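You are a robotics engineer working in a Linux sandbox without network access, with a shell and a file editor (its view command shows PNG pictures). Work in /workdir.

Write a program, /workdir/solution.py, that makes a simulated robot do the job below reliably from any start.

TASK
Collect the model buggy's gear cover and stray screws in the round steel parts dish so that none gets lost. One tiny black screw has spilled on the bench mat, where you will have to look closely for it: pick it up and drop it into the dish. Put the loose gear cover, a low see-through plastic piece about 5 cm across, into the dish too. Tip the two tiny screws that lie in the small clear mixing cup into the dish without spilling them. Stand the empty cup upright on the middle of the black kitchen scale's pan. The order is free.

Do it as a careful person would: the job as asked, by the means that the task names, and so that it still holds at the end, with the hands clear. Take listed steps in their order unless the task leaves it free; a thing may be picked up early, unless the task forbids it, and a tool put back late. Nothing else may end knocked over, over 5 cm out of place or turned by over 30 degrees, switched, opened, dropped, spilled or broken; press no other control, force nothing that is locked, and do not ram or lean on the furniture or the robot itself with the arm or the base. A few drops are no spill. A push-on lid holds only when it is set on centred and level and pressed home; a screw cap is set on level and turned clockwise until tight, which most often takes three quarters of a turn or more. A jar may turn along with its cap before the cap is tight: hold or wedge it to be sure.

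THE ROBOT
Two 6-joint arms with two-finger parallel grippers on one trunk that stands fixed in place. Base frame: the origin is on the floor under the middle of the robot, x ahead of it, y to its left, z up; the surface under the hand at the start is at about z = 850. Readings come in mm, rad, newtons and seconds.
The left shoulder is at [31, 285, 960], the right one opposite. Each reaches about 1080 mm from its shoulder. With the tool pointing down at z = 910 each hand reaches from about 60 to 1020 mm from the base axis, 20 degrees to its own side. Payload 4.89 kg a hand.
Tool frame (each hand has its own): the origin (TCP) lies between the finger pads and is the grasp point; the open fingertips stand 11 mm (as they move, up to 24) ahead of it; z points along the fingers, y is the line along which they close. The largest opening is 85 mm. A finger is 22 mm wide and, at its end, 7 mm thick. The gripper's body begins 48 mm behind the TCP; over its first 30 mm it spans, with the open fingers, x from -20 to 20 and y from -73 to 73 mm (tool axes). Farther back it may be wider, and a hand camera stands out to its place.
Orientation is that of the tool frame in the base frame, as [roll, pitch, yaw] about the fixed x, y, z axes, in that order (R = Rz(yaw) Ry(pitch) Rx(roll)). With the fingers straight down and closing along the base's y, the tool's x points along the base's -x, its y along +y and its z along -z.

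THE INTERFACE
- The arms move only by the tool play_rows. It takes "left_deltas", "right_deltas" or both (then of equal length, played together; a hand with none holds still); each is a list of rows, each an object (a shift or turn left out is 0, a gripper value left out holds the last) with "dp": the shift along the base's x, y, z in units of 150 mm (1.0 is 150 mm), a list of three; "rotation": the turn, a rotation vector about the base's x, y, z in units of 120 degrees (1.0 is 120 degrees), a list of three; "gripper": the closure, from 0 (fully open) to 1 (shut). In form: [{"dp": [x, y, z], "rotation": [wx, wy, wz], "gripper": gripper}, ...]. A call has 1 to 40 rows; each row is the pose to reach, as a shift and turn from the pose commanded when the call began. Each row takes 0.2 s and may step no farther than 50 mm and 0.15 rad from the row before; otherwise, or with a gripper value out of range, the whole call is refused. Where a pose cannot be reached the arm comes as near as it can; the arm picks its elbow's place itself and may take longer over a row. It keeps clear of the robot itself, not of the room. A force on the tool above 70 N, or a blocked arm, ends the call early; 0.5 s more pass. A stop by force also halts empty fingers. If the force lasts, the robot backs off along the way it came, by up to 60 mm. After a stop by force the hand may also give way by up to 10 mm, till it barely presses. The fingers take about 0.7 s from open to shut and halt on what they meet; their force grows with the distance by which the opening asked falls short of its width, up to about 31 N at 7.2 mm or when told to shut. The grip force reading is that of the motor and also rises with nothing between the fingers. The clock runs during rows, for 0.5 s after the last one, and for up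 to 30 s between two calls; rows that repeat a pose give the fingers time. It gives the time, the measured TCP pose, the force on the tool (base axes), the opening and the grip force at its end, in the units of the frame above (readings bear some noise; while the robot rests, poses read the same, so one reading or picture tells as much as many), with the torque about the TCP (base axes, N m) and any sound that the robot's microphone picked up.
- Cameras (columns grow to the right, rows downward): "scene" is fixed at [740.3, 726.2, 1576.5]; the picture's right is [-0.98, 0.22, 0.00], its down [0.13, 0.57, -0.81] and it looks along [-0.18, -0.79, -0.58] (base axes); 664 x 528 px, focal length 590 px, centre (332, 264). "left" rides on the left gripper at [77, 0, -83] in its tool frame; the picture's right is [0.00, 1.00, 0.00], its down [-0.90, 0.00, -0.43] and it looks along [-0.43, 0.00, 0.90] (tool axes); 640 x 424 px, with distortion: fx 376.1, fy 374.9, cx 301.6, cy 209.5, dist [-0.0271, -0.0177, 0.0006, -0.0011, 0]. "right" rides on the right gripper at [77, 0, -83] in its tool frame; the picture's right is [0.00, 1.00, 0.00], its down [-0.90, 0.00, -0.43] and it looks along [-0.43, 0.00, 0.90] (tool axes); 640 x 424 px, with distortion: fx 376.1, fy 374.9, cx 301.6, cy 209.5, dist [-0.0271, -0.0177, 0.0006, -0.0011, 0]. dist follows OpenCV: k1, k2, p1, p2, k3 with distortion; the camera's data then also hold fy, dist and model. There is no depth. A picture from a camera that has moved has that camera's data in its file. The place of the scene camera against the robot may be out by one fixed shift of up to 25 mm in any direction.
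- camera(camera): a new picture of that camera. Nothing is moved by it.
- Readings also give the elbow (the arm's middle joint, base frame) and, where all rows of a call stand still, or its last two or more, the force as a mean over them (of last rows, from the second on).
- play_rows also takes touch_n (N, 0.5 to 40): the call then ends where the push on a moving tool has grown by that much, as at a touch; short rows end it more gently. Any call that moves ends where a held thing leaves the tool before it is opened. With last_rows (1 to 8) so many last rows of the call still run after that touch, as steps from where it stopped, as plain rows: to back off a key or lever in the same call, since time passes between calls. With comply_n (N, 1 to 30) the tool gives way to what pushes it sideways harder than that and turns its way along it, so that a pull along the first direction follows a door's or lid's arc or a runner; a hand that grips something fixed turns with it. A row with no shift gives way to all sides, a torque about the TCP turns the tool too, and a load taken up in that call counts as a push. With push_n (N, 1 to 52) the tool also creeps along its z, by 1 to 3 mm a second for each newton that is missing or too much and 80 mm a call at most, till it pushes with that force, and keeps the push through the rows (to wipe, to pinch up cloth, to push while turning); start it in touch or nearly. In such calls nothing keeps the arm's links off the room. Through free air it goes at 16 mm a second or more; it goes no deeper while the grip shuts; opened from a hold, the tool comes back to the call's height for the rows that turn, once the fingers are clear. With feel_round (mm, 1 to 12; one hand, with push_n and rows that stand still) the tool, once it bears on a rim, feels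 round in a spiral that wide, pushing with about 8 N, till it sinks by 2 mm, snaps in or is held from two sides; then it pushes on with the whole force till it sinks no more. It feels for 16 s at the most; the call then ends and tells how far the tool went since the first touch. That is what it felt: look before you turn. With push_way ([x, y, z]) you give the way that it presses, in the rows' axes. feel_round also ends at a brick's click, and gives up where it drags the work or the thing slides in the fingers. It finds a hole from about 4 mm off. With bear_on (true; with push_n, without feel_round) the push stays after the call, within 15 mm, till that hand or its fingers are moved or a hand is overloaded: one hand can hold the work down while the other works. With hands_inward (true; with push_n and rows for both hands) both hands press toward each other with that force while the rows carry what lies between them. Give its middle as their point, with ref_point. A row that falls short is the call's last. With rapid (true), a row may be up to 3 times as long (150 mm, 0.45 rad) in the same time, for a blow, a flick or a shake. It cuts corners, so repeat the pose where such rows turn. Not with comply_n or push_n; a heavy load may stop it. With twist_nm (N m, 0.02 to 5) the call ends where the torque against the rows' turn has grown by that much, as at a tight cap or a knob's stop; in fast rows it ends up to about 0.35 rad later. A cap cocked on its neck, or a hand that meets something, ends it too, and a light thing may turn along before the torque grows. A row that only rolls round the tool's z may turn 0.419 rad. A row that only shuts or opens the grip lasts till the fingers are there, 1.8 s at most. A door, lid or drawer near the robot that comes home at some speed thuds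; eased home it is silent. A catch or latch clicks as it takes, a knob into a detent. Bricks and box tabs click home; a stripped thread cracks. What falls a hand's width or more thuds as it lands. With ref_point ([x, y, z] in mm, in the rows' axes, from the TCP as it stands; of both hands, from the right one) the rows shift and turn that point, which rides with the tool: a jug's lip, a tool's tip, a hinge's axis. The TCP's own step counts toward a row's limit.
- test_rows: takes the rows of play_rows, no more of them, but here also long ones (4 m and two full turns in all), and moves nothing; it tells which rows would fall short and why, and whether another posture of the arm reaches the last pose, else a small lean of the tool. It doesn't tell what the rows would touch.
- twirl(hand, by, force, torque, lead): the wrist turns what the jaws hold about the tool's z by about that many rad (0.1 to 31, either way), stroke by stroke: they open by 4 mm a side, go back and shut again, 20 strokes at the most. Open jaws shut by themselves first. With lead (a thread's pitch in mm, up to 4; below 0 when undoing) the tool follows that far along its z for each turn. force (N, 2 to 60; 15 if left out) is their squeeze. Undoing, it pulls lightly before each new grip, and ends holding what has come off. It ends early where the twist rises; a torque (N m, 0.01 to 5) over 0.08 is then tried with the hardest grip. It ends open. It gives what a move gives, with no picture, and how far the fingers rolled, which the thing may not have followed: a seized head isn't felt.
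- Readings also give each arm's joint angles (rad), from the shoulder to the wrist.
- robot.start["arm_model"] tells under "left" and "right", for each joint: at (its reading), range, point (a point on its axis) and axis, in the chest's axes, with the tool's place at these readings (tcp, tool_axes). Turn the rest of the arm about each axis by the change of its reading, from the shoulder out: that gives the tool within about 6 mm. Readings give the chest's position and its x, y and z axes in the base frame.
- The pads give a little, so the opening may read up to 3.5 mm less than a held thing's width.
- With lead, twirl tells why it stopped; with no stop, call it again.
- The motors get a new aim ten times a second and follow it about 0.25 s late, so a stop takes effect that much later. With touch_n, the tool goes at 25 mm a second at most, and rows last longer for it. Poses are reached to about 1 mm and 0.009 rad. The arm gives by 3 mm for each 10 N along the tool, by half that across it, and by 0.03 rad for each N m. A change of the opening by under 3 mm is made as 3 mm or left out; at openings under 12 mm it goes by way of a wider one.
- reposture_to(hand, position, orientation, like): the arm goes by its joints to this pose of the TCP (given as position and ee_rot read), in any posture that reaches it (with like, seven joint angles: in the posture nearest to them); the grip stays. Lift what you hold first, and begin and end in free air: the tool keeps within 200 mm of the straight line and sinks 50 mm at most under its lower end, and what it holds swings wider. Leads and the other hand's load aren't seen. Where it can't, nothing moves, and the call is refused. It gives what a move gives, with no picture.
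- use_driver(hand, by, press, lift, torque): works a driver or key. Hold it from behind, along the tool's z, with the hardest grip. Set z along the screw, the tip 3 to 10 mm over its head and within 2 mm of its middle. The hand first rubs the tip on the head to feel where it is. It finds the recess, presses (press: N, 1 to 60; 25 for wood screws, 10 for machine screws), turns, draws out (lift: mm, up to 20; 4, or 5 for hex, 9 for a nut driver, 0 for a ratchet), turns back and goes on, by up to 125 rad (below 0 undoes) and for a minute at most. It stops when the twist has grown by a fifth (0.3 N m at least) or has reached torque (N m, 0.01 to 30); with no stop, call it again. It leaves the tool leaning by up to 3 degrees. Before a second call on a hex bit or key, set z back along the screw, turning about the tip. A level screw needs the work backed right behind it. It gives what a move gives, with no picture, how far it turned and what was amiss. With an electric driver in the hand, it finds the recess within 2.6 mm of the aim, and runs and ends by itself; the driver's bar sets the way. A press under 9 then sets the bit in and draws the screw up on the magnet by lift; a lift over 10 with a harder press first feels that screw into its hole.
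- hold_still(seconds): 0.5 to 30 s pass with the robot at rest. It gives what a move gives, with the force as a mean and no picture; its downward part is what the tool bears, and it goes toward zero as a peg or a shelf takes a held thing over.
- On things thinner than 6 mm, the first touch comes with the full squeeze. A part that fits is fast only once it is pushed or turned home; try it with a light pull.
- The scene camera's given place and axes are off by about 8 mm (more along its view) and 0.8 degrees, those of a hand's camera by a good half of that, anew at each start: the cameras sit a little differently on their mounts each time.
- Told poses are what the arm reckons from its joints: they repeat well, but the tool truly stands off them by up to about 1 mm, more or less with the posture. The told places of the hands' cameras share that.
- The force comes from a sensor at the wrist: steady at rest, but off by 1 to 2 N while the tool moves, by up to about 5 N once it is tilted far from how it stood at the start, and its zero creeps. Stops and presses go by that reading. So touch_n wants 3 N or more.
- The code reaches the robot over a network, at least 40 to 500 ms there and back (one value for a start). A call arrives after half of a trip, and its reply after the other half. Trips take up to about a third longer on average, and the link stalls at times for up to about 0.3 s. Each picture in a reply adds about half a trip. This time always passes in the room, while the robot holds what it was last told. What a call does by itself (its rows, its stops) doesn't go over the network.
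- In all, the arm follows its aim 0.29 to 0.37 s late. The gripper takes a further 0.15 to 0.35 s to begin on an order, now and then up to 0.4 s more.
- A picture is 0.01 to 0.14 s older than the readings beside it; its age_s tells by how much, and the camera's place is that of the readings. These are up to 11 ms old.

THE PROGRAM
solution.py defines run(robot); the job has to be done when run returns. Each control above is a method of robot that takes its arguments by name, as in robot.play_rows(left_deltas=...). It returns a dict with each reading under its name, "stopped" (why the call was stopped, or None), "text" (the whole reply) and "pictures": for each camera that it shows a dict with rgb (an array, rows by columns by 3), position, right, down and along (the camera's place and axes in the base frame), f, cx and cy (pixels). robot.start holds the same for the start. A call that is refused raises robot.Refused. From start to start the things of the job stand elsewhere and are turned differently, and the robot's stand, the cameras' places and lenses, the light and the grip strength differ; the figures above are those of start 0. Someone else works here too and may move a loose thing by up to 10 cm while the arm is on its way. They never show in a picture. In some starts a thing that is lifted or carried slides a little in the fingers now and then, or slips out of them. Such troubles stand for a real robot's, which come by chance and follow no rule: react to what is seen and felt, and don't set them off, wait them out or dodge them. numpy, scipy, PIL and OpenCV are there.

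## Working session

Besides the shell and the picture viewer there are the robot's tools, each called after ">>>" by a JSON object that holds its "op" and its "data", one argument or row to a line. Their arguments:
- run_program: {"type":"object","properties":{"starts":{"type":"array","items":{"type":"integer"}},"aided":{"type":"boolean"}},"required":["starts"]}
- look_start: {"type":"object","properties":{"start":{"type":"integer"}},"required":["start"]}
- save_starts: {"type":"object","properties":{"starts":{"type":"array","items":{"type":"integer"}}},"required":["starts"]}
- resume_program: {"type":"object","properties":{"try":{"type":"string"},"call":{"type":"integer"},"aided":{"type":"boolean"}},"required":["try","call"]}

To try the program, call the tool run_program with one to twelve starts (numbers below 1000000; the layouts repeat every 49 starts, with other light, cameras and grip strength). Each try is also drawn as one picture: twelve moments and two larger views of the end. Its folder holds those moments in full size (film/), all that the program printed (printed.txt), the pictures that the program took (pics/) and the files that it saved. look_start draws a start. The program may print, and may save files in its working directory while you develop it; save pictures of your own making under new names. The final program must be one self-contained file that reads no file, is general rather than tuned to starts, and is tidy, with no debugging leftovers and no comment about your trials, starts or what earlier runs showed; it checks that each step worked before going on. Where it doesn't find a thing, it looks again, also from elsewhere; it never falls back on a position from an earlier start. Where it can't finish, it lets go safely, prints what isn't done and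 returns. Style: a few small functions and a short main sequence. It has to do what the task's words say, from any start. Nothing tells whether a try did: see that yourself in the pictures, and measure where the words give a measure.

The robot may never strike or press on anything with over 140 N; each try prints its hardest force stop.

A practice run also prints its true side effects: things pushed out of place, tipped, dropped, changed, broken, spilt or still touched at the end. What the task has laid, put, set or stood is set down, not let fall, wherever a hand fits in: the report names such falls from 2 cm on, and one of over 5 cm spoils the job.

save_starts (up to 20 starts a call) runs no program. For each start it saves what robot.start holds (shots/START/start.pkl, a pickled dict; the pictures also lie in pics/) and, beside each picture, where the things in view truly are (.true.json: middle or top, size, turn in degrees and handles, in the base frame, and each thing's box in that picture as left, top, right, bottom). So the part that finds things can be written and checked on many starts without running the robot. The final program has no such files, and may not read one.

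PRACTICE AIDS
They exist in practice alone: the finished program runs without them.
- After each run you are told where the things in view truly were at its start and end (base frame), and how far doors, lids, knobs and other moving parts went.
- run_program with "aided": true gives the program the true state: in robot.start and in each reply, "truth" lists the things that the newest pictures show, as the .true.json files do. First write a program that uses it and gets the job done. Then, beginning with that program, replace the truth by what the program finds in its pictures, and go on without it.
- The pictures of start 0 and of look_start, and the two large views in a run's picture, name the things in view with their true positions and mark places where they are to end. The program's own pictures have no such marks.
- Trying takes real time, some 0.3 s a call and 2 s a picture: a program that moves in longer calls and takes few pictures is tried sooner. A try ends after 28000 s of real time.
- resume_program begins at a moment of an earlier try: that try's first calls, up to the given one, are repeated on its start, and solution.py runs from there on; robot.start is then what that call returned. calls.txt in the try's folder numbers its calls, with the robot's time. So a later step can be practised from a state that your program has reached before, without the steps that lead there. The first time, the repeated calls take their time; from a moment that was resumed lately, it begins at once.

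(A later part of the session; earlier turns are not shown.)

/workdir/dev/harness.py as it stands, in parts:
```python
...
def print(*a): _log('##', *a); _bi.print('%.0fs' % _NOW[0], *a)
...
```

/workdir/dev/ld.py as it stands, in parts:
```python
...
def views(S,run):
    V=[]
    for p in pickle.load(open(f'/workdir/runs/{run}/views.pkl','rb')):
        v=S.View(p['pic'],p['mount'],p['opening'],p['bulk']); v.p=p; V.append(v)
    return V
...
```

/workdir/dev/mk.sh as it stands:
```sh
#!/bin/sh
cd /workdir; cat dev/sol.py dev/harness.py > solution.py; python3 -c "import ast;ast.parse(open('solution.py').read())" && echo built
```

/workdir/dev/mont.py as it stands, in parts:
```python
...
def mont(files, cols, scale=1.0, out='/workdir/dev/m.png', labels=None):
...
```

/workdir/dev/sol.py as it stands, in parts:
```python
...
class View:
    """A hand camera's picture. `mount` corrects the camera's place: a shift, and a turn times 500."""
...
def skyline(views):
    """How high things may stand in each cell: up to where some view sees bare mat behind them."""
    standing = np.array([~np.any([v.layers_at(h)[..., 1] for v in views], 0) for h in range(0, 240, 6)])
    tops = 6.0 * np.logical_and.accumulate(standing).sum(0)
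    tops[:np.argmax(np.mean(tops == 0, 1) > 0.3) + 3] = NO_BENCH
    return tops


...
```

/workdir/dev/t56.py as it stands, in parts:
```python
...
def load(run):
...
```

View /workdir/dev/m.png

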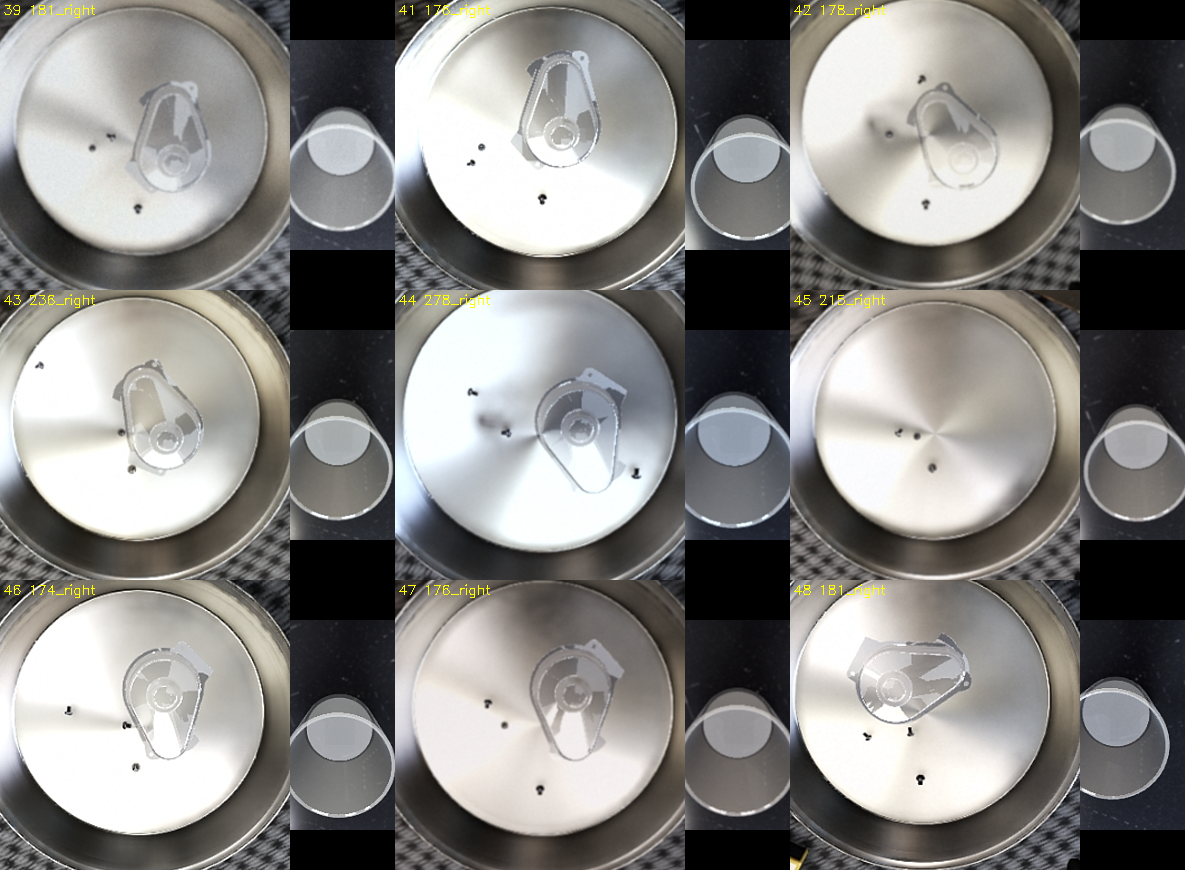

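```bash
cd /workdir && cat > dev/lay.py <<'E'
import json,glob,pickle,numpy as np
for s in range(49):
    T={}
    for f in glob.glob(f'/workdir/shots/{s}/pics/*.true.json'):
        d=json.load(open(f))
        for t in (d if isinstance(d,list) else d.get('things',d.get('truth'))): T[t['name']]=t
    g=lambda n:(np.round(T[n].get('centre',T[n].get('top')))[:2].astype(int).tolist() if n in T else None)
    st=pickle.load(open(f'/workdir/shots/{s}/start.pkl','rb'))
    print(s,'pan',g('kitchen scale pan'),'dish',g('steel parts dish'),'cup',g('mixing cup'),'cover',g('clear gear cover'),'screw',g('motor screw'),'L',np.round(st['left_position']).astype(int).tolist(),'cam',np.round(st['pictures']['scene']['position']).astype(int).tolist())
E
head -c 600 shots/40/pics/000_scene.true.json; echo; python3 dev/lay.py
```

```text
{"time_s": 0.0, "things": [{"name": "steel parts dish", "centre": [290.0, -297.0, 871.0], "size": [150.0, 146.0, 42.0], "yaw": -121.0, "tilt": 0, "foot_top_z": [850.0, 892.0], "box": [426, 157, 498, 217]}, {"name": "clear gear cover", "centre": [878.0, -56.0, 858.0], "size": [54.0, 46.0, 17.0], "yaw": 44.0, "tilt": 0, "foot_top_z": [850.0, 867.0], "box": [154, 174, 177, 195]}, {"name": "mixing cup", "centre": [382.0, 125.0, 878.0], "size": [46.0, 45.0, 55.0], "yaw": -63.0, "tilt": 0, "foot_top_z": [850.0, 905.0], "box": [327, 315, 352, 348]}, {"name": "kitchen scale pan", "top": [358.0, 290.0,
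0 pan [508, 190] dish [593, -108] cup [410, 52] cover [957, -35] screw None L [429, 204, 1265] cam [740, 726, 1576]
1 pan [458, 290] dish [441, -257] cup [501, -21] cover [949, -1] screw None L [450, 149, 1216] cam [651, 558, 1756]
2 pan [508, 240] dish [461, -41] cup [555, 84] cover [984, 34] screw None L [473, 302, 1266] cam [549, 797, 1552]
3 pan [608, 240] dish [570, -195] cup [692, 32] cover [785, 60] screw None L [429, 203, 1237] cam [799, -674, 1428]
4 pan [558, 190] dish [543, -310] cup [550, 5] cover [892, -145] screw None L [374, 104, 1280] cam [17, 782, 1627]
5 pan [558, 190] dish [534, -238] cup [627, 11] cover [933, -147] screw None L [375, 97, 1246] cam [594, -817, 1930]
6 pan [558, 140] dish [534, -260] cup [490, -33] cover [752, -207] screw None L [379, 83, 1282] cam [839, -990, 1695]
7 pan [558, 190] dish [525, -194] cup [569, 6] cover [956, -9] screw None L [361, 141, 1274] cam [384, -1106, 2173]
8 pan [608, 190] dish [646, -195] cup [691, 35] cover [1002, 22] screw None L [511, 230, 1205] cam [710, -706, 1425]
9 pan [508, 190] dish [434, -242] cup [463, 39] cover [982, 200] screw None L [514, 222, 1186] cam [841, -967, 1849]
10 pan [558, 190] dish [562, -425] cup [499, -44] cover [945, -161] screw None L [465, 98, 1212] cam [841, -740, 1663]
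11 pan [558, 240] dish [497, -229] cup [534, -47] cover [816, 110] screw None L [374, 107, 1247] cam [664, 992, 1633]
12 pan [558, 240] dish [646, -71] cup [427, 3] cover [701, 95] screw None L [443, 170, 1221] cam [614, 730, 1453]
13 pan [558, 140] dish [528, -293] cup [515, -153] cover [693, -1] screw None L [371, 113, 1244] cam [891, 433, 1563]
14 pan [508, 190] dish [484, -207] cup [415, -19] cover [968, -110] screw None L [527, 190, 1196] cam [744, -567, 1745]
15 pan [458, 290] dish [427, -169] cup [468, 145] cover [951, -62] screw None L [516, 219, 1213] cam [726, -1007, 1704]
16 pan [508, 240] dish [459, -340] cup [398, 38] cover [904, -115] screw None L [448, 156, 1246] cam [863, -627, 1603]
17 pan [558, 240] dish [565, -93] cup [555, 74] cover [980, 49] screw None L [447, 160, 1246] cam [663, -450, 1700]
18 pan [558, 190] dish [474, -311] cup [449, -63] cover [989, -96] screw None L [467, 81, 1179] cam [966, -1364, 1957]
19 pan [508, 240] dish [454, -168] cup [460, 86] cover [699, 64] screw None L [508, 236, 1219] cam [826, -612, 1434]
20 pan [558, 190] dish [495, -356] cup [485, -62] cover [961, -167] screw None L [384, 59, 1203] cam [858, -637, 1665]
21 pan [558, 190] dish [515, -337] cup [429, 51] cover [671, 43] screw None L [447, 160, 1204] cam [947, -455, 1622]
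22 pan [558, 190] dish [581, -156] cup [488, 18] cover [1032, -67] screw None L [448, 154, 1214] cam [767, -761, 1469]
23 pan [608, 240] dish [533, -215] cup [653, -54] cover [777, 47] screw None L [359, 148, 1272] cam [956, 614, 1466]
24 pan [558, 140] dish [606, -203] cup [494, 6] cover [1020, -22] screw None L [441, 172, 1221] cam [692, 634, 1551]
25 pan [608, 190] dish [527, -226] cup [663, 37] cover [968, -163] screw None L [378, 85, 1241] cam [912, -676, 1530]
26 pan [508, 240] dish [483, -249] cup [582, -5] cover [929, 62] screw None L [460, 118, 1177] cam [779, -854, 1898]
27 pan [608, 140] dish [563, -439] cup [507, -43] cover [777, -57] screw None L [382, 71, 1283] cam [789, -768, 1620]
28 pan [508, 190] dish [452, -401] cup [491, -54] cover [780, -163] screw None L [378, 86, 1270] cam [848, -717, 1535]
29 pan [558, 190] dish [531, -290] cup [623, -2] cover [1008, -127] screw None L [456, 130, 1200] cam [706, 475, 1719]
30 pan [558, 190] dish [619, -66] cup [442, -118] cover [799, -150] screw None L [368, 124, 1278] cam [954, 623, 1458]
31 pan [558, 240] dish [529, -315] cup [615, -85] cover [1033, 209] screw None L [375, 98, 1276] cam [783, 730, 1514]
32 pan [558, 240] dish [523, -159] cup [457, 31] cover [998, 64] screw None L [516, 220, 1213] cam [688, 744, 1508]
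33 pan [508, 140] dish [439, -440] cup [466, -38] cover [901, -144] screw None L [388, 17, 1246] cam [783, -760, 1669]
34 pan [608, 190] dish [580, -423] cup [548, 60] cover [796, 30] screw None L [532, 174, 1190] cam [737, -738, 1622]
35 pan [608, 140] dish [570, -373] cup [489, -134] cover [999, -181] screw None L [377, 93, 1263] cam [852, 722, 1898]
36 pan [558, 190] dish [495, -199] cup [441, 53] cover [847, -149] screw None L [520, 209, 1187] cam [806, 620, 1511]
37 pan [558, 190] dish [494, -265] cup [423, -133] cover [1046, -167] screw None L [471, 62, 1174] cam [809, -757, 2076]
38 pan [558, 190] dish [492, -351] cup [608, 20] cover [1016, -70] screw None L [378, 87, 1267] cam [680, -828, 1567]
39 pan [508, 190] dish [460, -199] cup [468, -13] cover [971, -162] screw None L [454, 139, 1200] cam [624, -536, 1750]
40 pan [358, 290] dish [290, -297] cup [382, 125] cover [878, -56] screw None L [455, 135, 1226] cam [145, 713, 2066]
41 pan [608, 140] dish [682, -94] cup [512, -56] cover [862, -201] screw None L [457, 128, 1190] cam [409, 665, 1475]
42 pan [558, 140] dish [542, -489] cup [490, -182] cover [1014, 22] screw None L [409, 532, 1211] cam [849, -841, 2156]
43 pan [608, 140] dish [548, -353] cup [667, -172] cover [1037, -103] screw None L [384, 60, 1280] cam [1022, 544, 1502]
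44 pan [558, 140] dish [480, -495] cup [561, -139] cover [938, -194] screw None L [388, -5, 1258] cam [769, -916, 1546]
45 pan [608, 190] dish [532, -238] cup [501, -9] cover [1078, 212] screw None L [451, 149, 1207] cam [690, -1044, 1859]
46 pan [608, 190] dish [589, -325] cup [474, -181] cover [782, 7] screw None L [457, 127, 1188] cam [1021, -1213, 2021]
47 pan [558, 140] dish [633, -201] cup [586, -48] cover [752, -55] screw None L [454, 136, 1198] cam [732, 574, 1456]
48 pan [558, 190] dish [585, -250] cup [436, 0] cover [1020, 182] screw None L [435, 191, 1230] cam [1007, -634, 1624]
```

```bash
cd /workdir && cat dev/mont.py; python3 - <<'E'
import sys,cv2
sys.path.insert(0,'dev')
from mont import mont
ims=[cv2.imread(f'shots/{s}/pics/000_{c}.png') for s in (40,45) for c in ('left','right')]
ims+=[cv2.resize(cv2.imread(f'shots/{s}/pics/000_scene.png'),(640,509))[:424] for s in (40,45)]
mont(ims,2,1.0)
E
```

```text
import sys, cv2, numpy as np
def mont(files, cols, scale=1.0, out='/workdir/dev/m.png', labels=None):
    ims=[]
    for i,f in enumerate(files):
        im=cv2.imread(f) if isinstance(f,str) else f.copy()
        if im.ndim==2: im=cv2.cvtColor(im,cv2.COLOR_GRAY2BGR)
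        if scale!=1: im=cv2.resize(im,None,fx=scale,fy=scale,interpolation=cv2.INTER_AREA if scale<1 else cv2.INTER_CUBIC)
        l=labels[i] if labels else (f[-34:] if isinstance(f,str) else '')
        cv2.putText(im,str(l),(3,14),0,0.45,(0,255,255),1)
        ims.append(im)
    h=max(i.shape[0] for i in ims); w=max(i.shape[1] for i in ims)
    rows=(len(ims)+cols-1)//cols
    M=np.zeros((rows*h,cols*w,3),np.uint8)
    for k,im in enumerate(ims):
        M[(k//cols)*h:(k//cols)*h+im.shape[0],(k%cols)*w:(k%cols)*w+im.shape[1]]=im
    cv2.imwrite(out,M)
if __name__=='__main__':
    mont(sys.argv[4:],int(sys.argv[2]),float(sys.argv[3]),sys.argv[1])
```

View /workdir/dev/m.png

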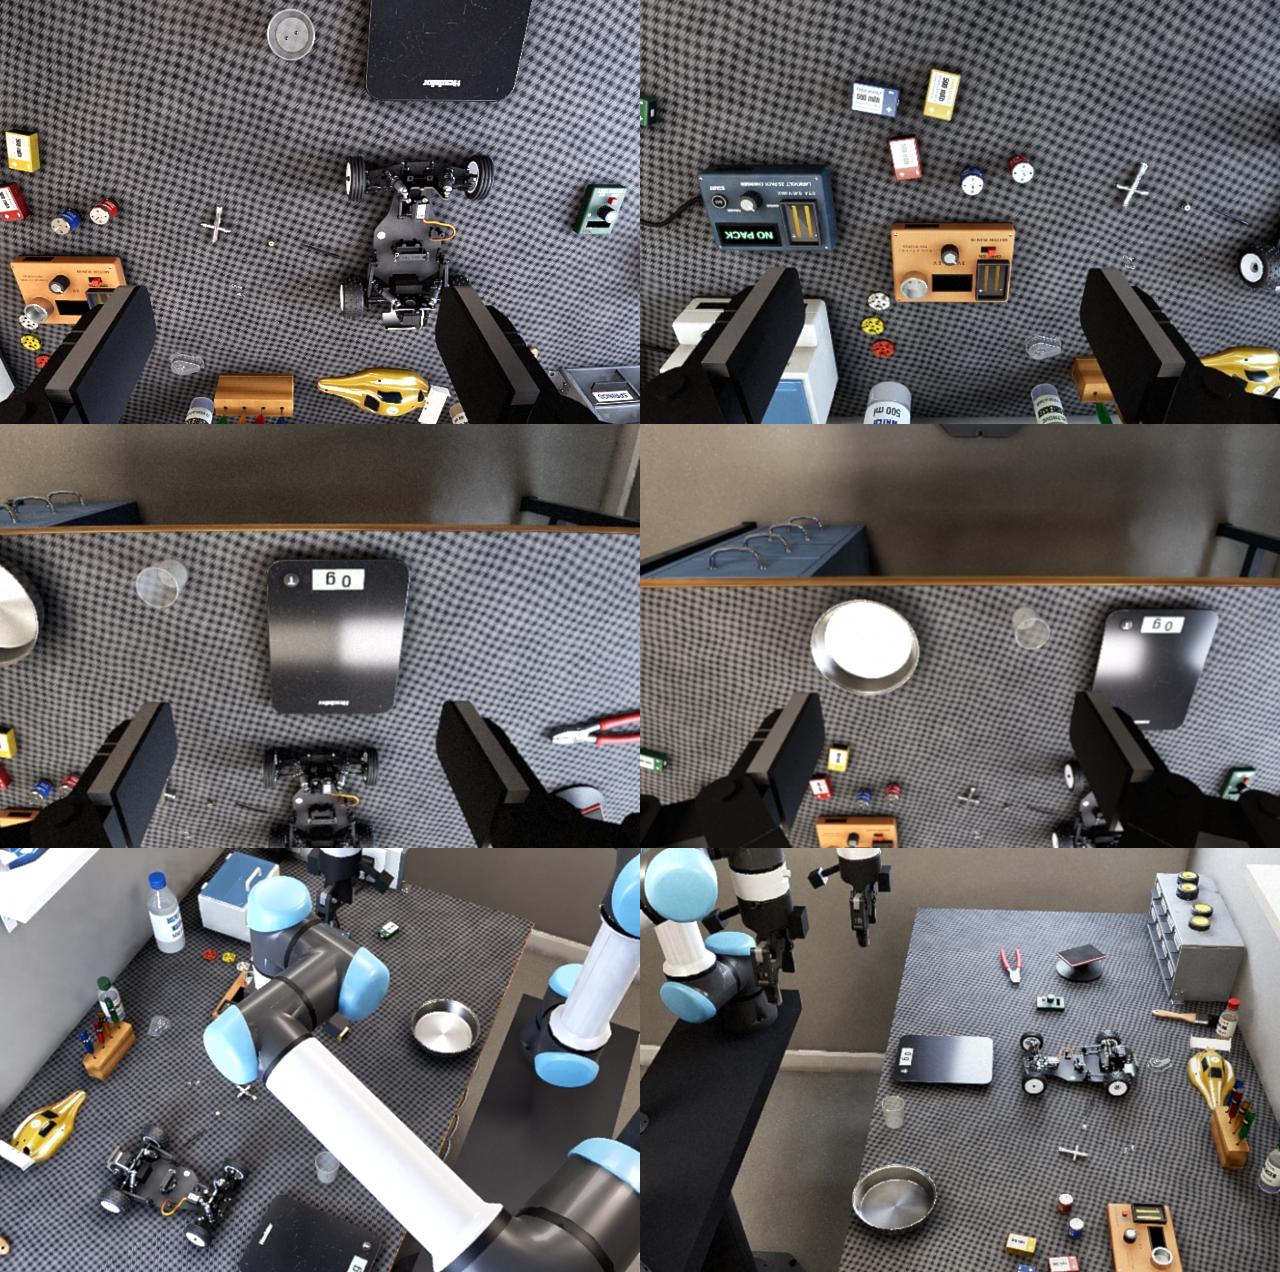

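```bash
cd /workdir && python3 - <<'E'
import sys,cv2
sys.path.insert(0,'dev')
from mont import mont
ss=(40,7,18,46,42,35)
mont([f'shots/{s}/pics/000_scene.png' for s in ss],2,1.0,labels=ss)
E
sh dev/mk.sh
```

```text
built
```

View /workdir/dev/m.png

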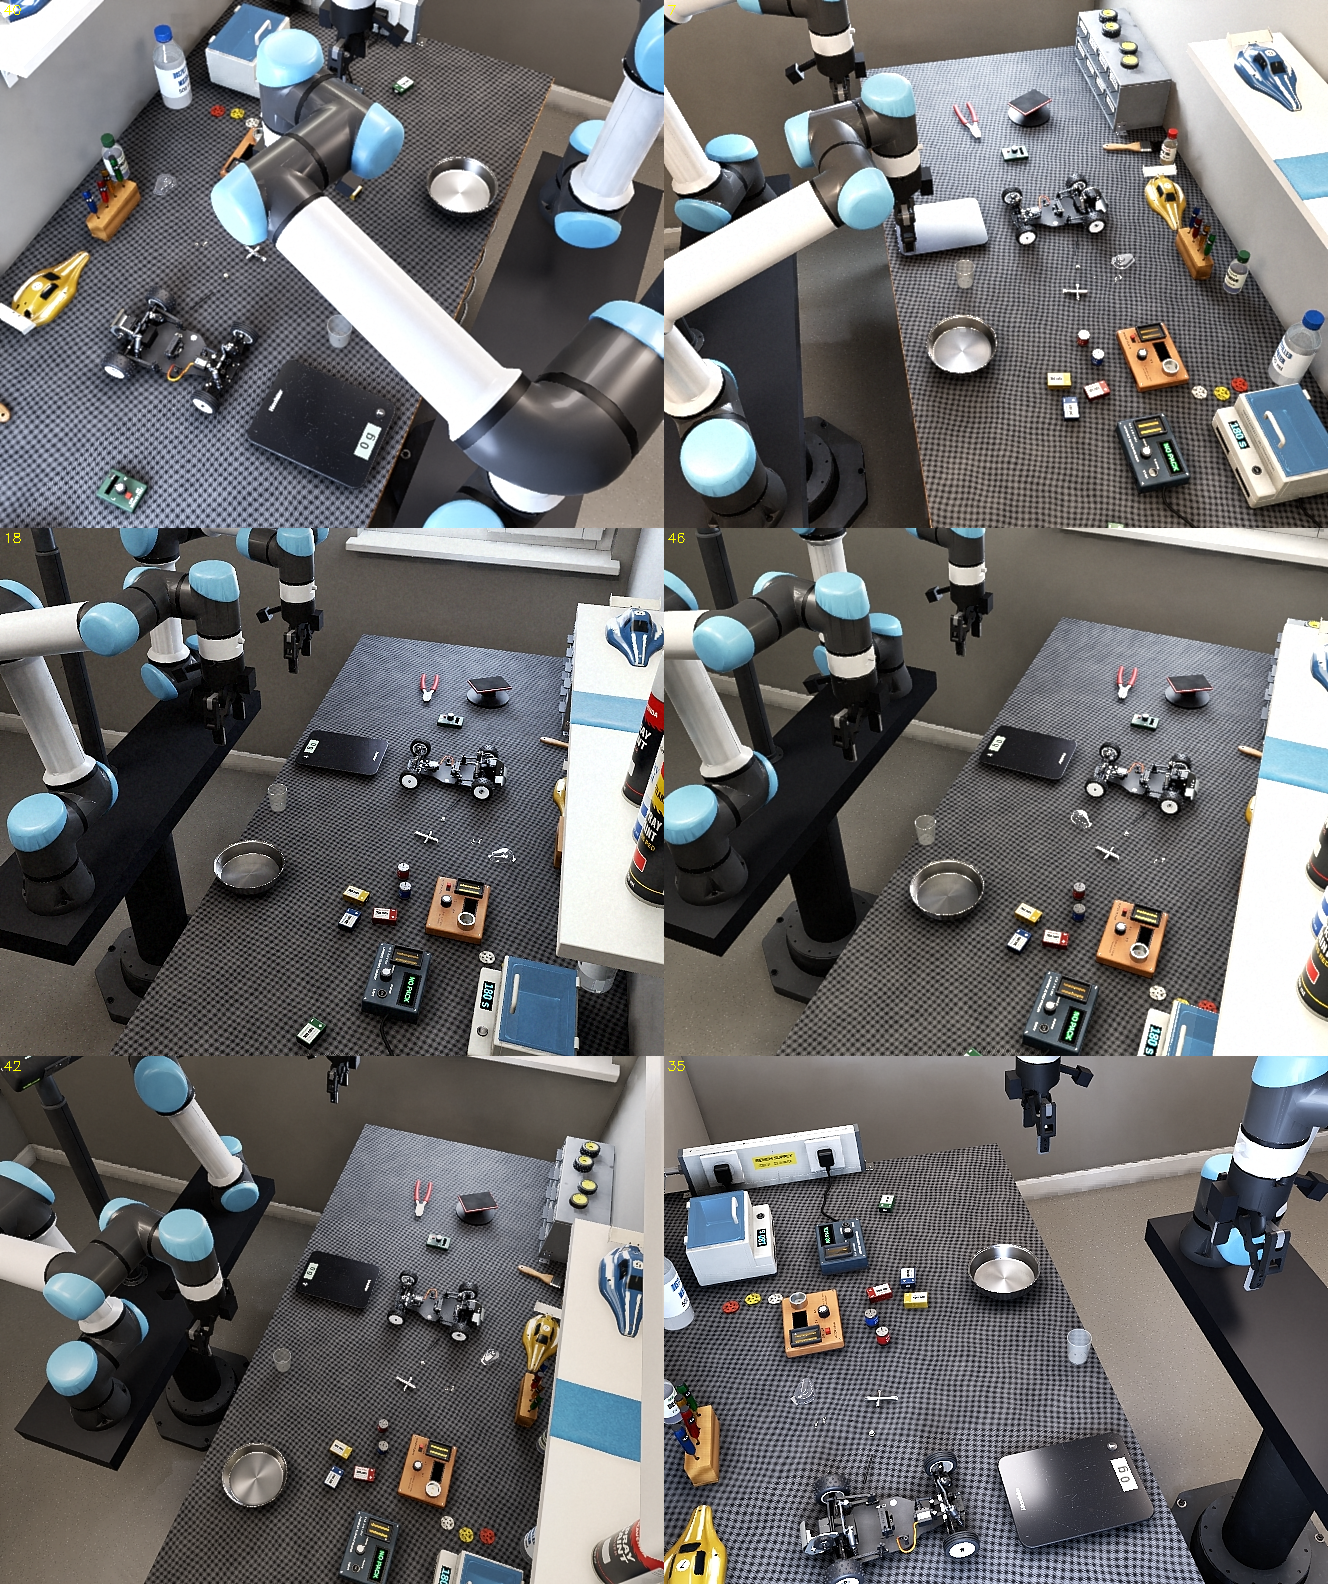

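>>> {"op": "run_program", "data": {
  "starts": [45,44,43],
  "aided": true
}}

```text
start 45: the program ran to its end; ended at 724 s after 412 calls; force stops 0; side effects: none; picture: runs/047_start45/film.png
truly, at the start (base frame, mm): steel parts dish middle [532.0, -238.0, 871.0], turned 40.0 degrees; clear gear cover middle [1078.0, 212.0, 858.0], turned -25.0 degrees; mixing cup middle [501.0, -9.0, 878.0], turned -161.0 degrees; kitchen scale pan top [608.0, 190.0, 868.0], turned -90.0 degrees; kitchen scale tare button middle [504.0, 135.0, 869.0], slid to -0.0 (shut 0.0, open 2.0); kitchen scale middle [590.0, 190.0, 859.0], turned -90.0 degrees
truly, at the end (base frame, mm): steel parts dish middle [532.0, -238.0, 871.0], turned 40.0 degrees; clear gear cover middle [1078.0, 212.0, 858.0], turned -25.0 degrees; mixing cup middle [608.0, 189.0, 896.0], turned -158.0 degrees; kitchen scale pan top [608.0, 190.0, 868.0], turned -90.0 degrees
truly, parts that move: kitchen scale tare button slides from 0 (shut) to 2 (open) mm: -0 at the start, -0 to -0 on the way, -0 at the end; servo tester switch slides from 0 (shut) to 8 (open) mm: 0 at the start, 0 to 0 on the way, 0 at the end; servo tester knob turns from -70 (shut) to 70 (open) degrees: -0 at the start, -0 to -0 on the way, -0 at the end; front suspension arm turns from -2 (shut) to 11 (open) degrees: -0.1 at the start, -0.1 to -0.1 on the way, -0.1 at the end; tie rod slides from -7 (shut) to 7 (open) mm: -0 at the start, -0 to -0 on the way, -0 at the end; steering bellcrank turns from -25 (shut) to 25 (open) degrees: -0 at the start, -0 to -0 on the way, -0 at the end; front suspension arm turns from -2 (shut) to 11 (open) degrees: -0.1 at the start, -0.2 to -0.1 on the way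, -0.2 at the end; steering bellcrank turns from -25 (shut) to 25 (open) degrees: -0 at the start, -0 to -0 on the way, -0 at the end
275s collect_cover: the arm cannot reach its place
300s collect_cover: the fingers met something on their way to the cover
312s collect_cover: the arm cannot reach its place
318s collect_cover: the arm cannot reach its place
334s collect_cover: the arm cannot reach its place
427s collect_cover: the arm cannot reach its place
439s collect_cover: the arm cannot reach its place
452s collect_cover: the arm cannot reach its place
464s collect_cover: the arm cannot reach its place
477s collect_cover: the arm cannot reach its place
490s collect_cover: the arm cannot reach its place
502s collect_cover: the arm cannot reach its place
515s collect_cover: the arm cannot reach its place
528s collect_cover: the arm cannot reach its place
541s collect_cover: the arm cannot reach its place
636s collect_cover: the arm cannot reach its place
649s collect_cover: the arm cannot reach its place
662s collect_cover: the arm cannot reach its place
674s collect_cover: the arm cannot reach its place
687s collect_cover: the arm cannot reach its place
687s Not done: collect_cover.
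end 724s 111 pics

start 44: the program ran to its end; ended at 542 s after 252 calls; force stops 0; side effects: dish was pushed out of place; picture: runs/047_start44/film.png
truly, at the start (base frame, mm): steel parts dish middle [480.0, -495.0, 871.0], turned -77.0 degrees; clear gear cover middle [938.0, -194.0, 858.0], turned -87.0 degrees; mixing cup middle [561.0, -139.0, 878.0], turned -98.0 degrees; kitchen scale pan top [558.0, 140.0, 868.0], turned -90.0 degrees; kitchen scale tare button middle [454.0, 85.0, 869.0], slid to -0.0 (shut 0.0, open 2.0); battery pack middle [715.0, -430.0, 858.0], turned -10.0 degrees; battery pack middle [710.0, -360.0, 858.0], turned -102.0 degrees; kitchen scale middle [540.0, 140.0, 859.0], turned -90.0 degrees
truly, at the end (base frame, mm): steel parts dish middle [502.0, -400.0, 871.0], turned -88.0 degrees; clear gear cover middle [491.0, -382.0, 873.0], turned -27.0 degrees; mixing cup middle [558.0, 138.0, 896.0], turned -79.0 degrees; kitchen scale pan top [558.0, 140.0, 868.0], turned -90.0 degrees
truly, parts that move: kitchen scale tare button slides from 0 (shut) to 2 (open) mm: -0 at the start, -0 to -0 on the way, -0 at the end; servo tester switch slides from 0 (shut) to 8 (open) mm: 0 at the start, 0 to 0 on the way, 0 at the end; servo tester knob turns from -70 (shut) to 70 (open) degrees: -0 at the start, -0 to -0 on the way, -0 at the end; front suspension arm turns from -2 (shut) to 11 (open) degrees: -0.1 at the start, -0.1 to -0.1 on the way, -0.1 at the end; pit stand turntable turns from 0 (shut) to 360 (open) degrees: 30 at the start, 30 to 30 on the way, 30 at the end; steering bellcrank turns from -25 (shut) to 25 (open) degrees: -0 at the start, -0 to -0 on the way, -0 at the end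; front suspension arm turns from -2 (shut) to 11 (open) degrees: -0.1 at the start, -0.1 to -0.1 on the way, -0.1 at the end; front suspension arm turns from -2 (shut) to 11 (open) degrees: -0.1 at the start, -0.1 to -0.1 on the way, -0.1 at the end
241s empty_cup: the dish is not seen where it was thought to be
end 542s 79 pics

start 43: the program ran to its end; ended at 311 s after 161 calls; force stops 0; side effects: none; picture: runs/047_start43/film.png
truly, at the start (base frame, mm): steel parts dish middle [548.0, -353.0, 871.0], turned 129.0 degrees; clear gear cover middle [1037.0, -103.0, 858.0], turned -138.0 degrees; mixing cup middle [667.0, -172.0, 878.0], turned -43.0 degrees; kitchen scale pan top [608.0, 140.0, 868.0], turned -90.0 degrees; kitchen scale tare button middle [504.0, 85.0, 869.0], slid to -0.0 (shut 0.0, open 2.0)
truly, at the end (base frame, mm): steel parts dish middle [548.0, -353.0, 871.0], turned 129.0 degrees; clear gear cover middle [549.0, -342.0, 873.0], turned 167.0 degrees; mixing cup middle [608.0, 139.0, 896.0], turned -21.0 degrees; kitchen scale pan top [608.0, 140.0, 868.0], turned -90.0 degrees
truly, parts that move: kitchen scale tare button slides from 0 (shut) to 2 (open) mm: -0 at the start, -0 to -0 on the way, -0 at the end; servo tester switch slides from 0 (shut) to 8 (open) mm: 0 at the start, 0 to 0 on the way, 0 at the end; servo tester knob turns from -70 (shut) to 70 (open) degrees: -0 at the start, -0 to -0 on the way, -0 at the end; steering knuckle turns from -25 (shut) to 25 (open) degrees: -0 at the start, -0 to -0 on the way, -0 at the end; front suspension arm turns from -2 (shut) to 11 (open) degrees: -0.1 at the start, -0.1 to -0.1 on the way, -0.1 at the end; tie rod slides from -7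 (shut) to 7 (open) mm: -0 at the start, -0 to -0 on the way, -0 at the end; steering bellcrank turns from -25 (shut) to 25 (open) degrees: -0 at the start, -0 to -0 on the way, -0 at the end; steering rack slides from -7 (shut) to 7 (open) mm: -0 at the start, -0 to -0 on the way, -0 at the end
end 311s 46 pics
```

```bash
cd /workdir && cp dev/sol.py solution.py; echo == 44; cut -c1-190 runs/047_start44/log.txt | sed -n 1,200p | grep -v "specks" | head -70; echo == 45; awk '$1>255 && $1<345' runs/047_start45/log.txt | cut -c1-190
```

```text
== 44
  39.4 p12 mount [-2.3  2.2 -2.6 -0.   1.2  0. ]
  78.4 p24 mount [ 2.5 -1.2 15.4 -0.4 -1.2 -4. ]
  78.4 p24 find dish 24 [ 482. -492.    0.] score 0.89 err [2. 3.]
  78.4 p24 find scale 24 [538. 140.   0.] score 0.91 err [-2.  0.]
  78.4 p24 find cup 24 [ 562. -138.    0.] score 0.78 err [1. 1.]
  78.4 p24 find cover 24 [ 938.  -192.    -0.5] score 0.85 err [0. 2.]
 131.5 p28 grip pose screw right [873. -94. 875.  42.   0.] turn 20 [1, 1, 1, -11]
 140.0 p28 grip 18 17.9
 144.6 p28 touch [873. -94. 869.  42.   0.] [873. -94. 874.  42.  -0.]
 148.7 p28 grip 0 4.8
 151.0 p28 short [873. -94. 881.  42.   0.] [873. -94. 878.  42.  -0.]
 151.0 p28 detour [873.1 -94.1] [ 713.1 -269.8] [ 503.  -495.6]
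 160.2 p29 find dish 1 [ 484. -494.    0.] score 0.63 err [4. 1.]
 168.7 p29 grip 20.8 20.8
 176.8 p30 find dish 1 [ 480. -494.    0.] score 0.73 err [0. 1.]
 176.8 p30 floor 64 [30.  -4.5] ['0.27', '0.09', '0.05']
 189.1 p32 find scale 2 [540. 140.   0.] score 0.96 err [0. 0.]
 198.2 p33 find cup 1 [ 562. -138.    0.] score 0.93 err [1. 1.]
 198.2 p33 grip pose cup right [ 560. -139.  889.   29.   50.] turn 0 [20, 20, 20, 20]
 209.8 p33 grip 37 43.9
 212.1 p33 detour [ 559.7 -139. ] [ 544.9 -241.5] [ 480. -494.]
 223.1 p34 find dish 1 [ 386. -538.    0.] score 0.37 err [-94. -43.]
 227.6 p35 find dish 1 [ 482. -494.    0.] score 0.43 err [2. 1.]
 232.0 p36 find dish 1 [ 378. -514.    0.] score 0.35 err [-102.  -19.]
 236.4 p37 find dish 1 [ 478. -496.    0.] score 0.42 err [-2. -1.]
 240.9 p38 find dish 1 [ 376. -534.    0.] score 0.36 err [-104.  -39.]
 240.9 p38 ## empty_cup: the dish is not seen where it was thought to be
 240.9 p38 detour [ 479.9 -537.6] [ 519.8 -338.4] [ 559.6 -139.2]
 252.8 p38 touch [ 560. -139.  873.   29.   50.] [ 560. -139.  889.   29.   50.]
 296.3 p50 mount [-2.2  2.1 -2.5  0.1  1.1  0.1]
 334.2 p62 mount [ 2.  -1.3 15.2 -0.2 -0.9 -3.7]
 334.2 p62 find dish 24 [ 500. -398.    0.] score 0.90 err [-2.  2.]
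 334.2 p62 find scale 24 [538. 140.   0.] score 0.91 err [-2.  0.]
 334.2 p62 find cup 24 [ 562. -140.    0.] score 0.78 err [1. 0.]
 334.2 p62 find cover 24 [ 938.  -192.    -0.5] score 0.85 err [0. 2.]
 353.0 p64 find scale 2 [540. 140.   0.] score 0.96 err [0. 0.]
 365.5 p66 cup lie floor 0 0.44 [ 562. -139.    0.] 0 err [1. 1.] true {'tilt': 0, 'yaw': -98.0}
 365.5 p66 grip pose cup right [ 560. -140.  889.   29.   50.] turn 0 [20, 20, 20, 20]
 377.5 p66 grip 37 43.9
 379.8 p66 detour [ 560.  -139.7] [ 530.  -293.9] [ 500. -398.]
 390.0 p67 find dish 1 [ 502. -398.    0.] score 0.35 err [0. 2.]
 406.8 p67 grip pose cup right [556. 138. 907.  48.  50.] turn 0 [17, 17, 17, 17]
 406.8 p67 detour [ 501.5 -382.4] [554.   27.9] [556.5 138.3]
 418.9 p67 touch [556. 138. 891.  48.  50.] [557. 138. 907.  48.  50.]
 434.4 p69 find scale 2 [540. 140.   0.] score 0.96 err [0. 0.]
 446.1 p71 cup lie floor 18 0.67 [558.4 138.9   0. ] 0 err [0.4 0.9] true {'tilt': 0, 'yaw': -79.0}
 446.1 p71 floor 16 ['0.00', '0.00', '0.00']
 454.5 p72 find dish 1 [ 500. -400.    0.] score 0.76 err [-2.  0.]
 454.5 p72 floor 64 [32.  16.5] [  1.5 -24.5] [ 4.  -5.5] ['0.27', '0.19', '0.15']
 463.7 p73 find cover 1 [ 940.  -192.    -0.5] score 0.89 err [2. 2.]
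 463.7 p73 cover lie [ 933.  -189.     5.6] err [-5.  5.] angle err 0
 463.7 p73 grip pose cover right [ 500. -400.  888.    3.    0.] turn 0 [-20, -20, -20, -20]
 463.7 p73 grip pose cover right [ 933. -189.  874.  -55.    0.] turn -70 [8, 8, 8, 8]
 476.5 p73 grip 25 34.8
 478.8 p73 detour [ 933.2 -189.2] [ 787.2 -218.7] [ 541.1 -398.1]
 488.1 p74 find dish 1 [ 500. -400.    0.] score 0.56 err [-2.  0.]
 488.1 p74 grip pose cover right [ 485. -385.  888.    5.    0.] turn 0 [-20, -20, -20, -20]
 498.6 p74 touch [ 485. -385.  872.    5.    0.] [ 485. -384.  889.    5.   -0.]
 508.6 p75 find dish 1 [ 500. -400.    0.] score 0.77 err [-2.  0.]
 508.6 p75 cover in dish True
 520.4 p77 find scale 2 [540. 140.   0.] score 0.96 err [0. 0.]
 532.5 p79 cup lie floor 18 0.66 [558.4 139.9   0. ] 0 err [0.4 1.9] true {'tilt': 0, 'yaw': -79.0}
 532.5 p79 floor 16 ['0.00', '0.00', '0.00']
== 45
 264.4 p41 find cover 1 [1078.   214.     0.5] score 0.87 err [0. 2.]
 264.4 p41 cover lie [1069.   211.     0.3] err [-9. -1.] angle err -2
 264.4 p41 grip pose cover left [ 530. -242.  888.   -5.    0.] turn 50 [-20, -20, -20, -20]
 264.4 p41 grip pose cover left [1064.  212.  877.  -12.   30.] turn 0 [-155, -187, -187, -201]
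 274.7 p41 ## collect_cover: the arm cannot reach its place
 278.7 p42 find cover 1 [1078.   214.     0.5] score 0.87 err [0. 2.]
 283.1 p43 find cover 1 [1078.   214.     0.5] score 0.80 err [0. 2.]
 283.1 p43 cover lie [1070.   211.     0.3] err [-8. -1.] angle err -2
 283.1 p43 grip pose cover left [ 530. -242.  888.   -5.    0.] turn 50 [-20, -20, -20, -20]
 283.1 p43 grip pose cover left [1065.  212.  877.  -12.   30.] turn 0 [-156, -187, -187, -201]
 300.1 p43 touch [1065.  212.  877.  -12.   30.] [1065.  211.  878.  -12.   30.]
 300.1 p43 ## collect_cover: the fingers met something on their way to the cover
 311.7 p43 ## collect_cover: the arm cannot reach its place
 317.5 p43 ## collect_cover: the arm cannot reach its place
 322.1 p43 short [1054.  213. 1125.  -12.   41.] [1052.  214. 1123.  -12.   41.]
 325.4 p44 find cover 1 [1076.   212.     0.3] score 0.89 err [-2.  0.]
 325.4 p44 cover lie [1070.   211.     0.3] err [-8. -1.] angle err -2
 325.4 p44 grip pose cover left [ 530. -242.  888.   -5.    0.] turn 50 [-20, -20, -20, -20]
 325.4 p44 grip pose cover left [1065.  212.  877.  -12.   30.] turn 0 [-156, -187, -187, -201]
 333.7 p44 ## collect_cover: the arm cannot reach its place
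```

View /workdir/runs/047_start44/film.png

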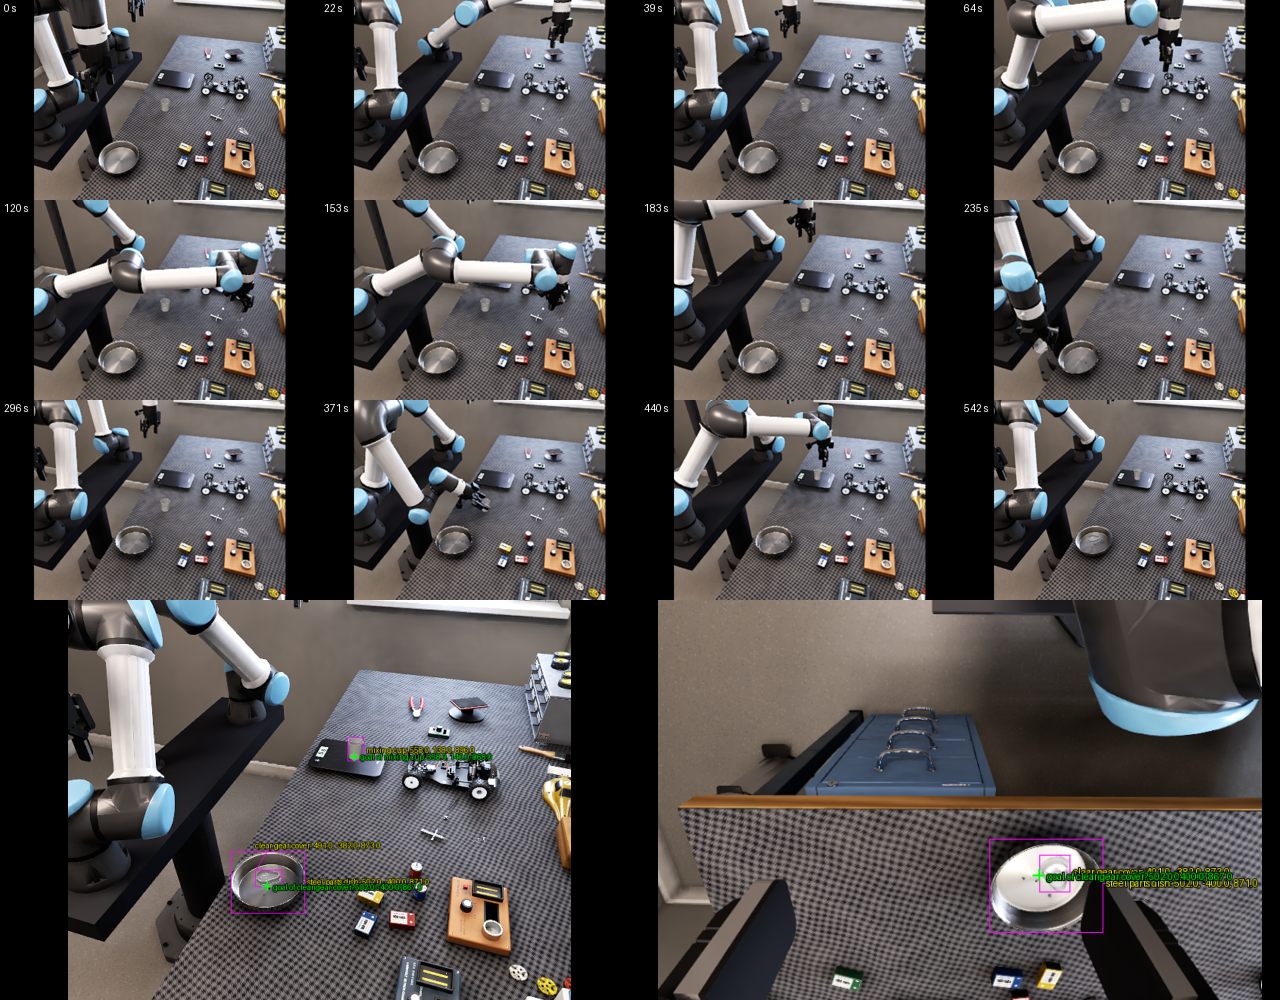

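```bash
cd /workdir && cat > dev/shelf.py <<'E'
import json,numpy as np
pan={18:(558,190),42:(558,140),7:(558,190),46:(608,190),40:(358,290)}
def ray(s,u,v):
    c=json.load(open(f'/workdir/shots/{s}/pics/000_scene.json'))
    d=np.array(c['right'])*(u-c['cx'])/c['f']+np.array(c['down'])*(v-c['cy'])/c['f']+np.array(c['along'])
    return np.array(c['position'])-[*pan[s],0],d/np.linalg.norm(d)
R=[ray(18,577,75),ray(42,574,164),ray(7,524,42),ray(46,623,91)]
A=sum(np.eye(3)-np.outer(d,d) for p,d in R); b=sum((np.eye(3)-np.outer(d,d))@p for p,d in R)
X=np.linalg.solve(A,b); print('far corner',X,[np.linalg.norm((np.eye(3)-np.outer(d,d))@(X-p)).round() for p,d in R])
def at(r,z): p,d=r; return (p+d*(z-p[2])/d[2]).round()
print('near corner',at(ray(18,557,419),X[2]),'40:',at(ray(40,22,72),X[2]),at(ray(40,90,0),X[2]))
print('edge',at(ray(18,362,108),850),at(ray(42,366,69),850),at(ray(40,553,78),850),'wall',at(ray(40,0,250),850),at(ray(7,585,280),850))
E
python3 dev/shelf.py
cat dev/ld.py
cat > dev/hm.py <<'E'
import sys,pickle,numpy as np,cv2
sys.path.insert(0,'/workdir/dev')
import sol
from mont import mont
P=pickle.load(open(sys.argv[1]+'/views.pkl','rb'))
V=[sol.View(p['pic'],p['mount'],p['opening'],p['bulk']) for p in P]
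t=sol.skyline(V[:24]); t2=np.minimum(t,sol.skyline(V[40:43]))
c=lambda t:cv2.applyColorMap(t.astype(np.uint8),cv2.COLORMAP_JET)[::-1,::-1]
mont([c(t),c(t2),P[40]['pic']['rgb'][...,::-1],P[3]['pic']['rgb'][...,::-1]],2,1.0)
print([ (i,np.round(p['pose'],2).tolist()) for i,p in enumerate(P) if i in (3,4,40,41,42)])
E
python3 dev/hm.py runs/047_start45
```

```text
far corner [ 479.7128597   -84.5638159  1392.29088968] [np.float64(8.0), np.float64(14.0), np.float64(9.0), np.float64(8.0)]
near corner [  484. -1010.  1392.] 40: [ 482.  -85. 1392.] [ 488. -250. 1392.]
edge [-193.  824.  850.] [-173.  819.  850.] [ -135. -1016.   850.] wall [750. -51. 850.] [ 660. -286.  850.]
import pickle, numpy as np, sys
sys.path.insert(0,'/workdir/dev')
from mont import mont
f8=lambda x,a,b:(255*np.clip((np.nan_to_num(x)-a)/(b-a),0,1)).astype(np.uint8)
def load7(S,n):
    import os
    if not os.path.exists(f'/workdir/dev/fix_007_start{n}.pkl'):
        import prep; prep.loadc(f'007_start{n}')
    fix=pickle.load(open(f'/workdir/dev/fix_007_start{n}.pkl','rb'))
    V=[]
    for p in pickle.load(open(f'/workdir/runs/007_start{n}/scan.pkl','rb')):
        v=S.View(p,fix[p['hand']],p['width']); v.tag=p['tag']; V.append(v)
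    return V
def tru(V,name):
    for v in V:
        for t in v.pic['truth']:
            if t['name']==name: return np.array(t.get('centre',t.get('top')))[:2]
def views(S,run):
    V=[]
    for p in pickle.load(open(f'/workdir/runs/{run}/views.pkl','rb')):
        v=S.View(p['pic'],p['mount'],p['opening'],p['bulk']); v.p=p; V.append(v)
    return V
def col(v,P,h=0): 
    rgb,ok=v.flat(P,h); return (np.clip(np.exp(rgb)-15,0,255)*ok[...,None]).astype(np.uint8)[...,::-1].copy()
[(3, [859.3, 370.3, 1130.4, -0.29, -0.0]), (4, [849.7, 130.2, 1129.8, -0.5, 0.12]), (40, [958.8, 238.0, 1119.0, -0.2, 0.36]), (41, [954.7, 234.5, 1121.4, -0.2, 0.34]), (42, [972.3, 203.1, 1083.4, 0.1, 0.39])]
```

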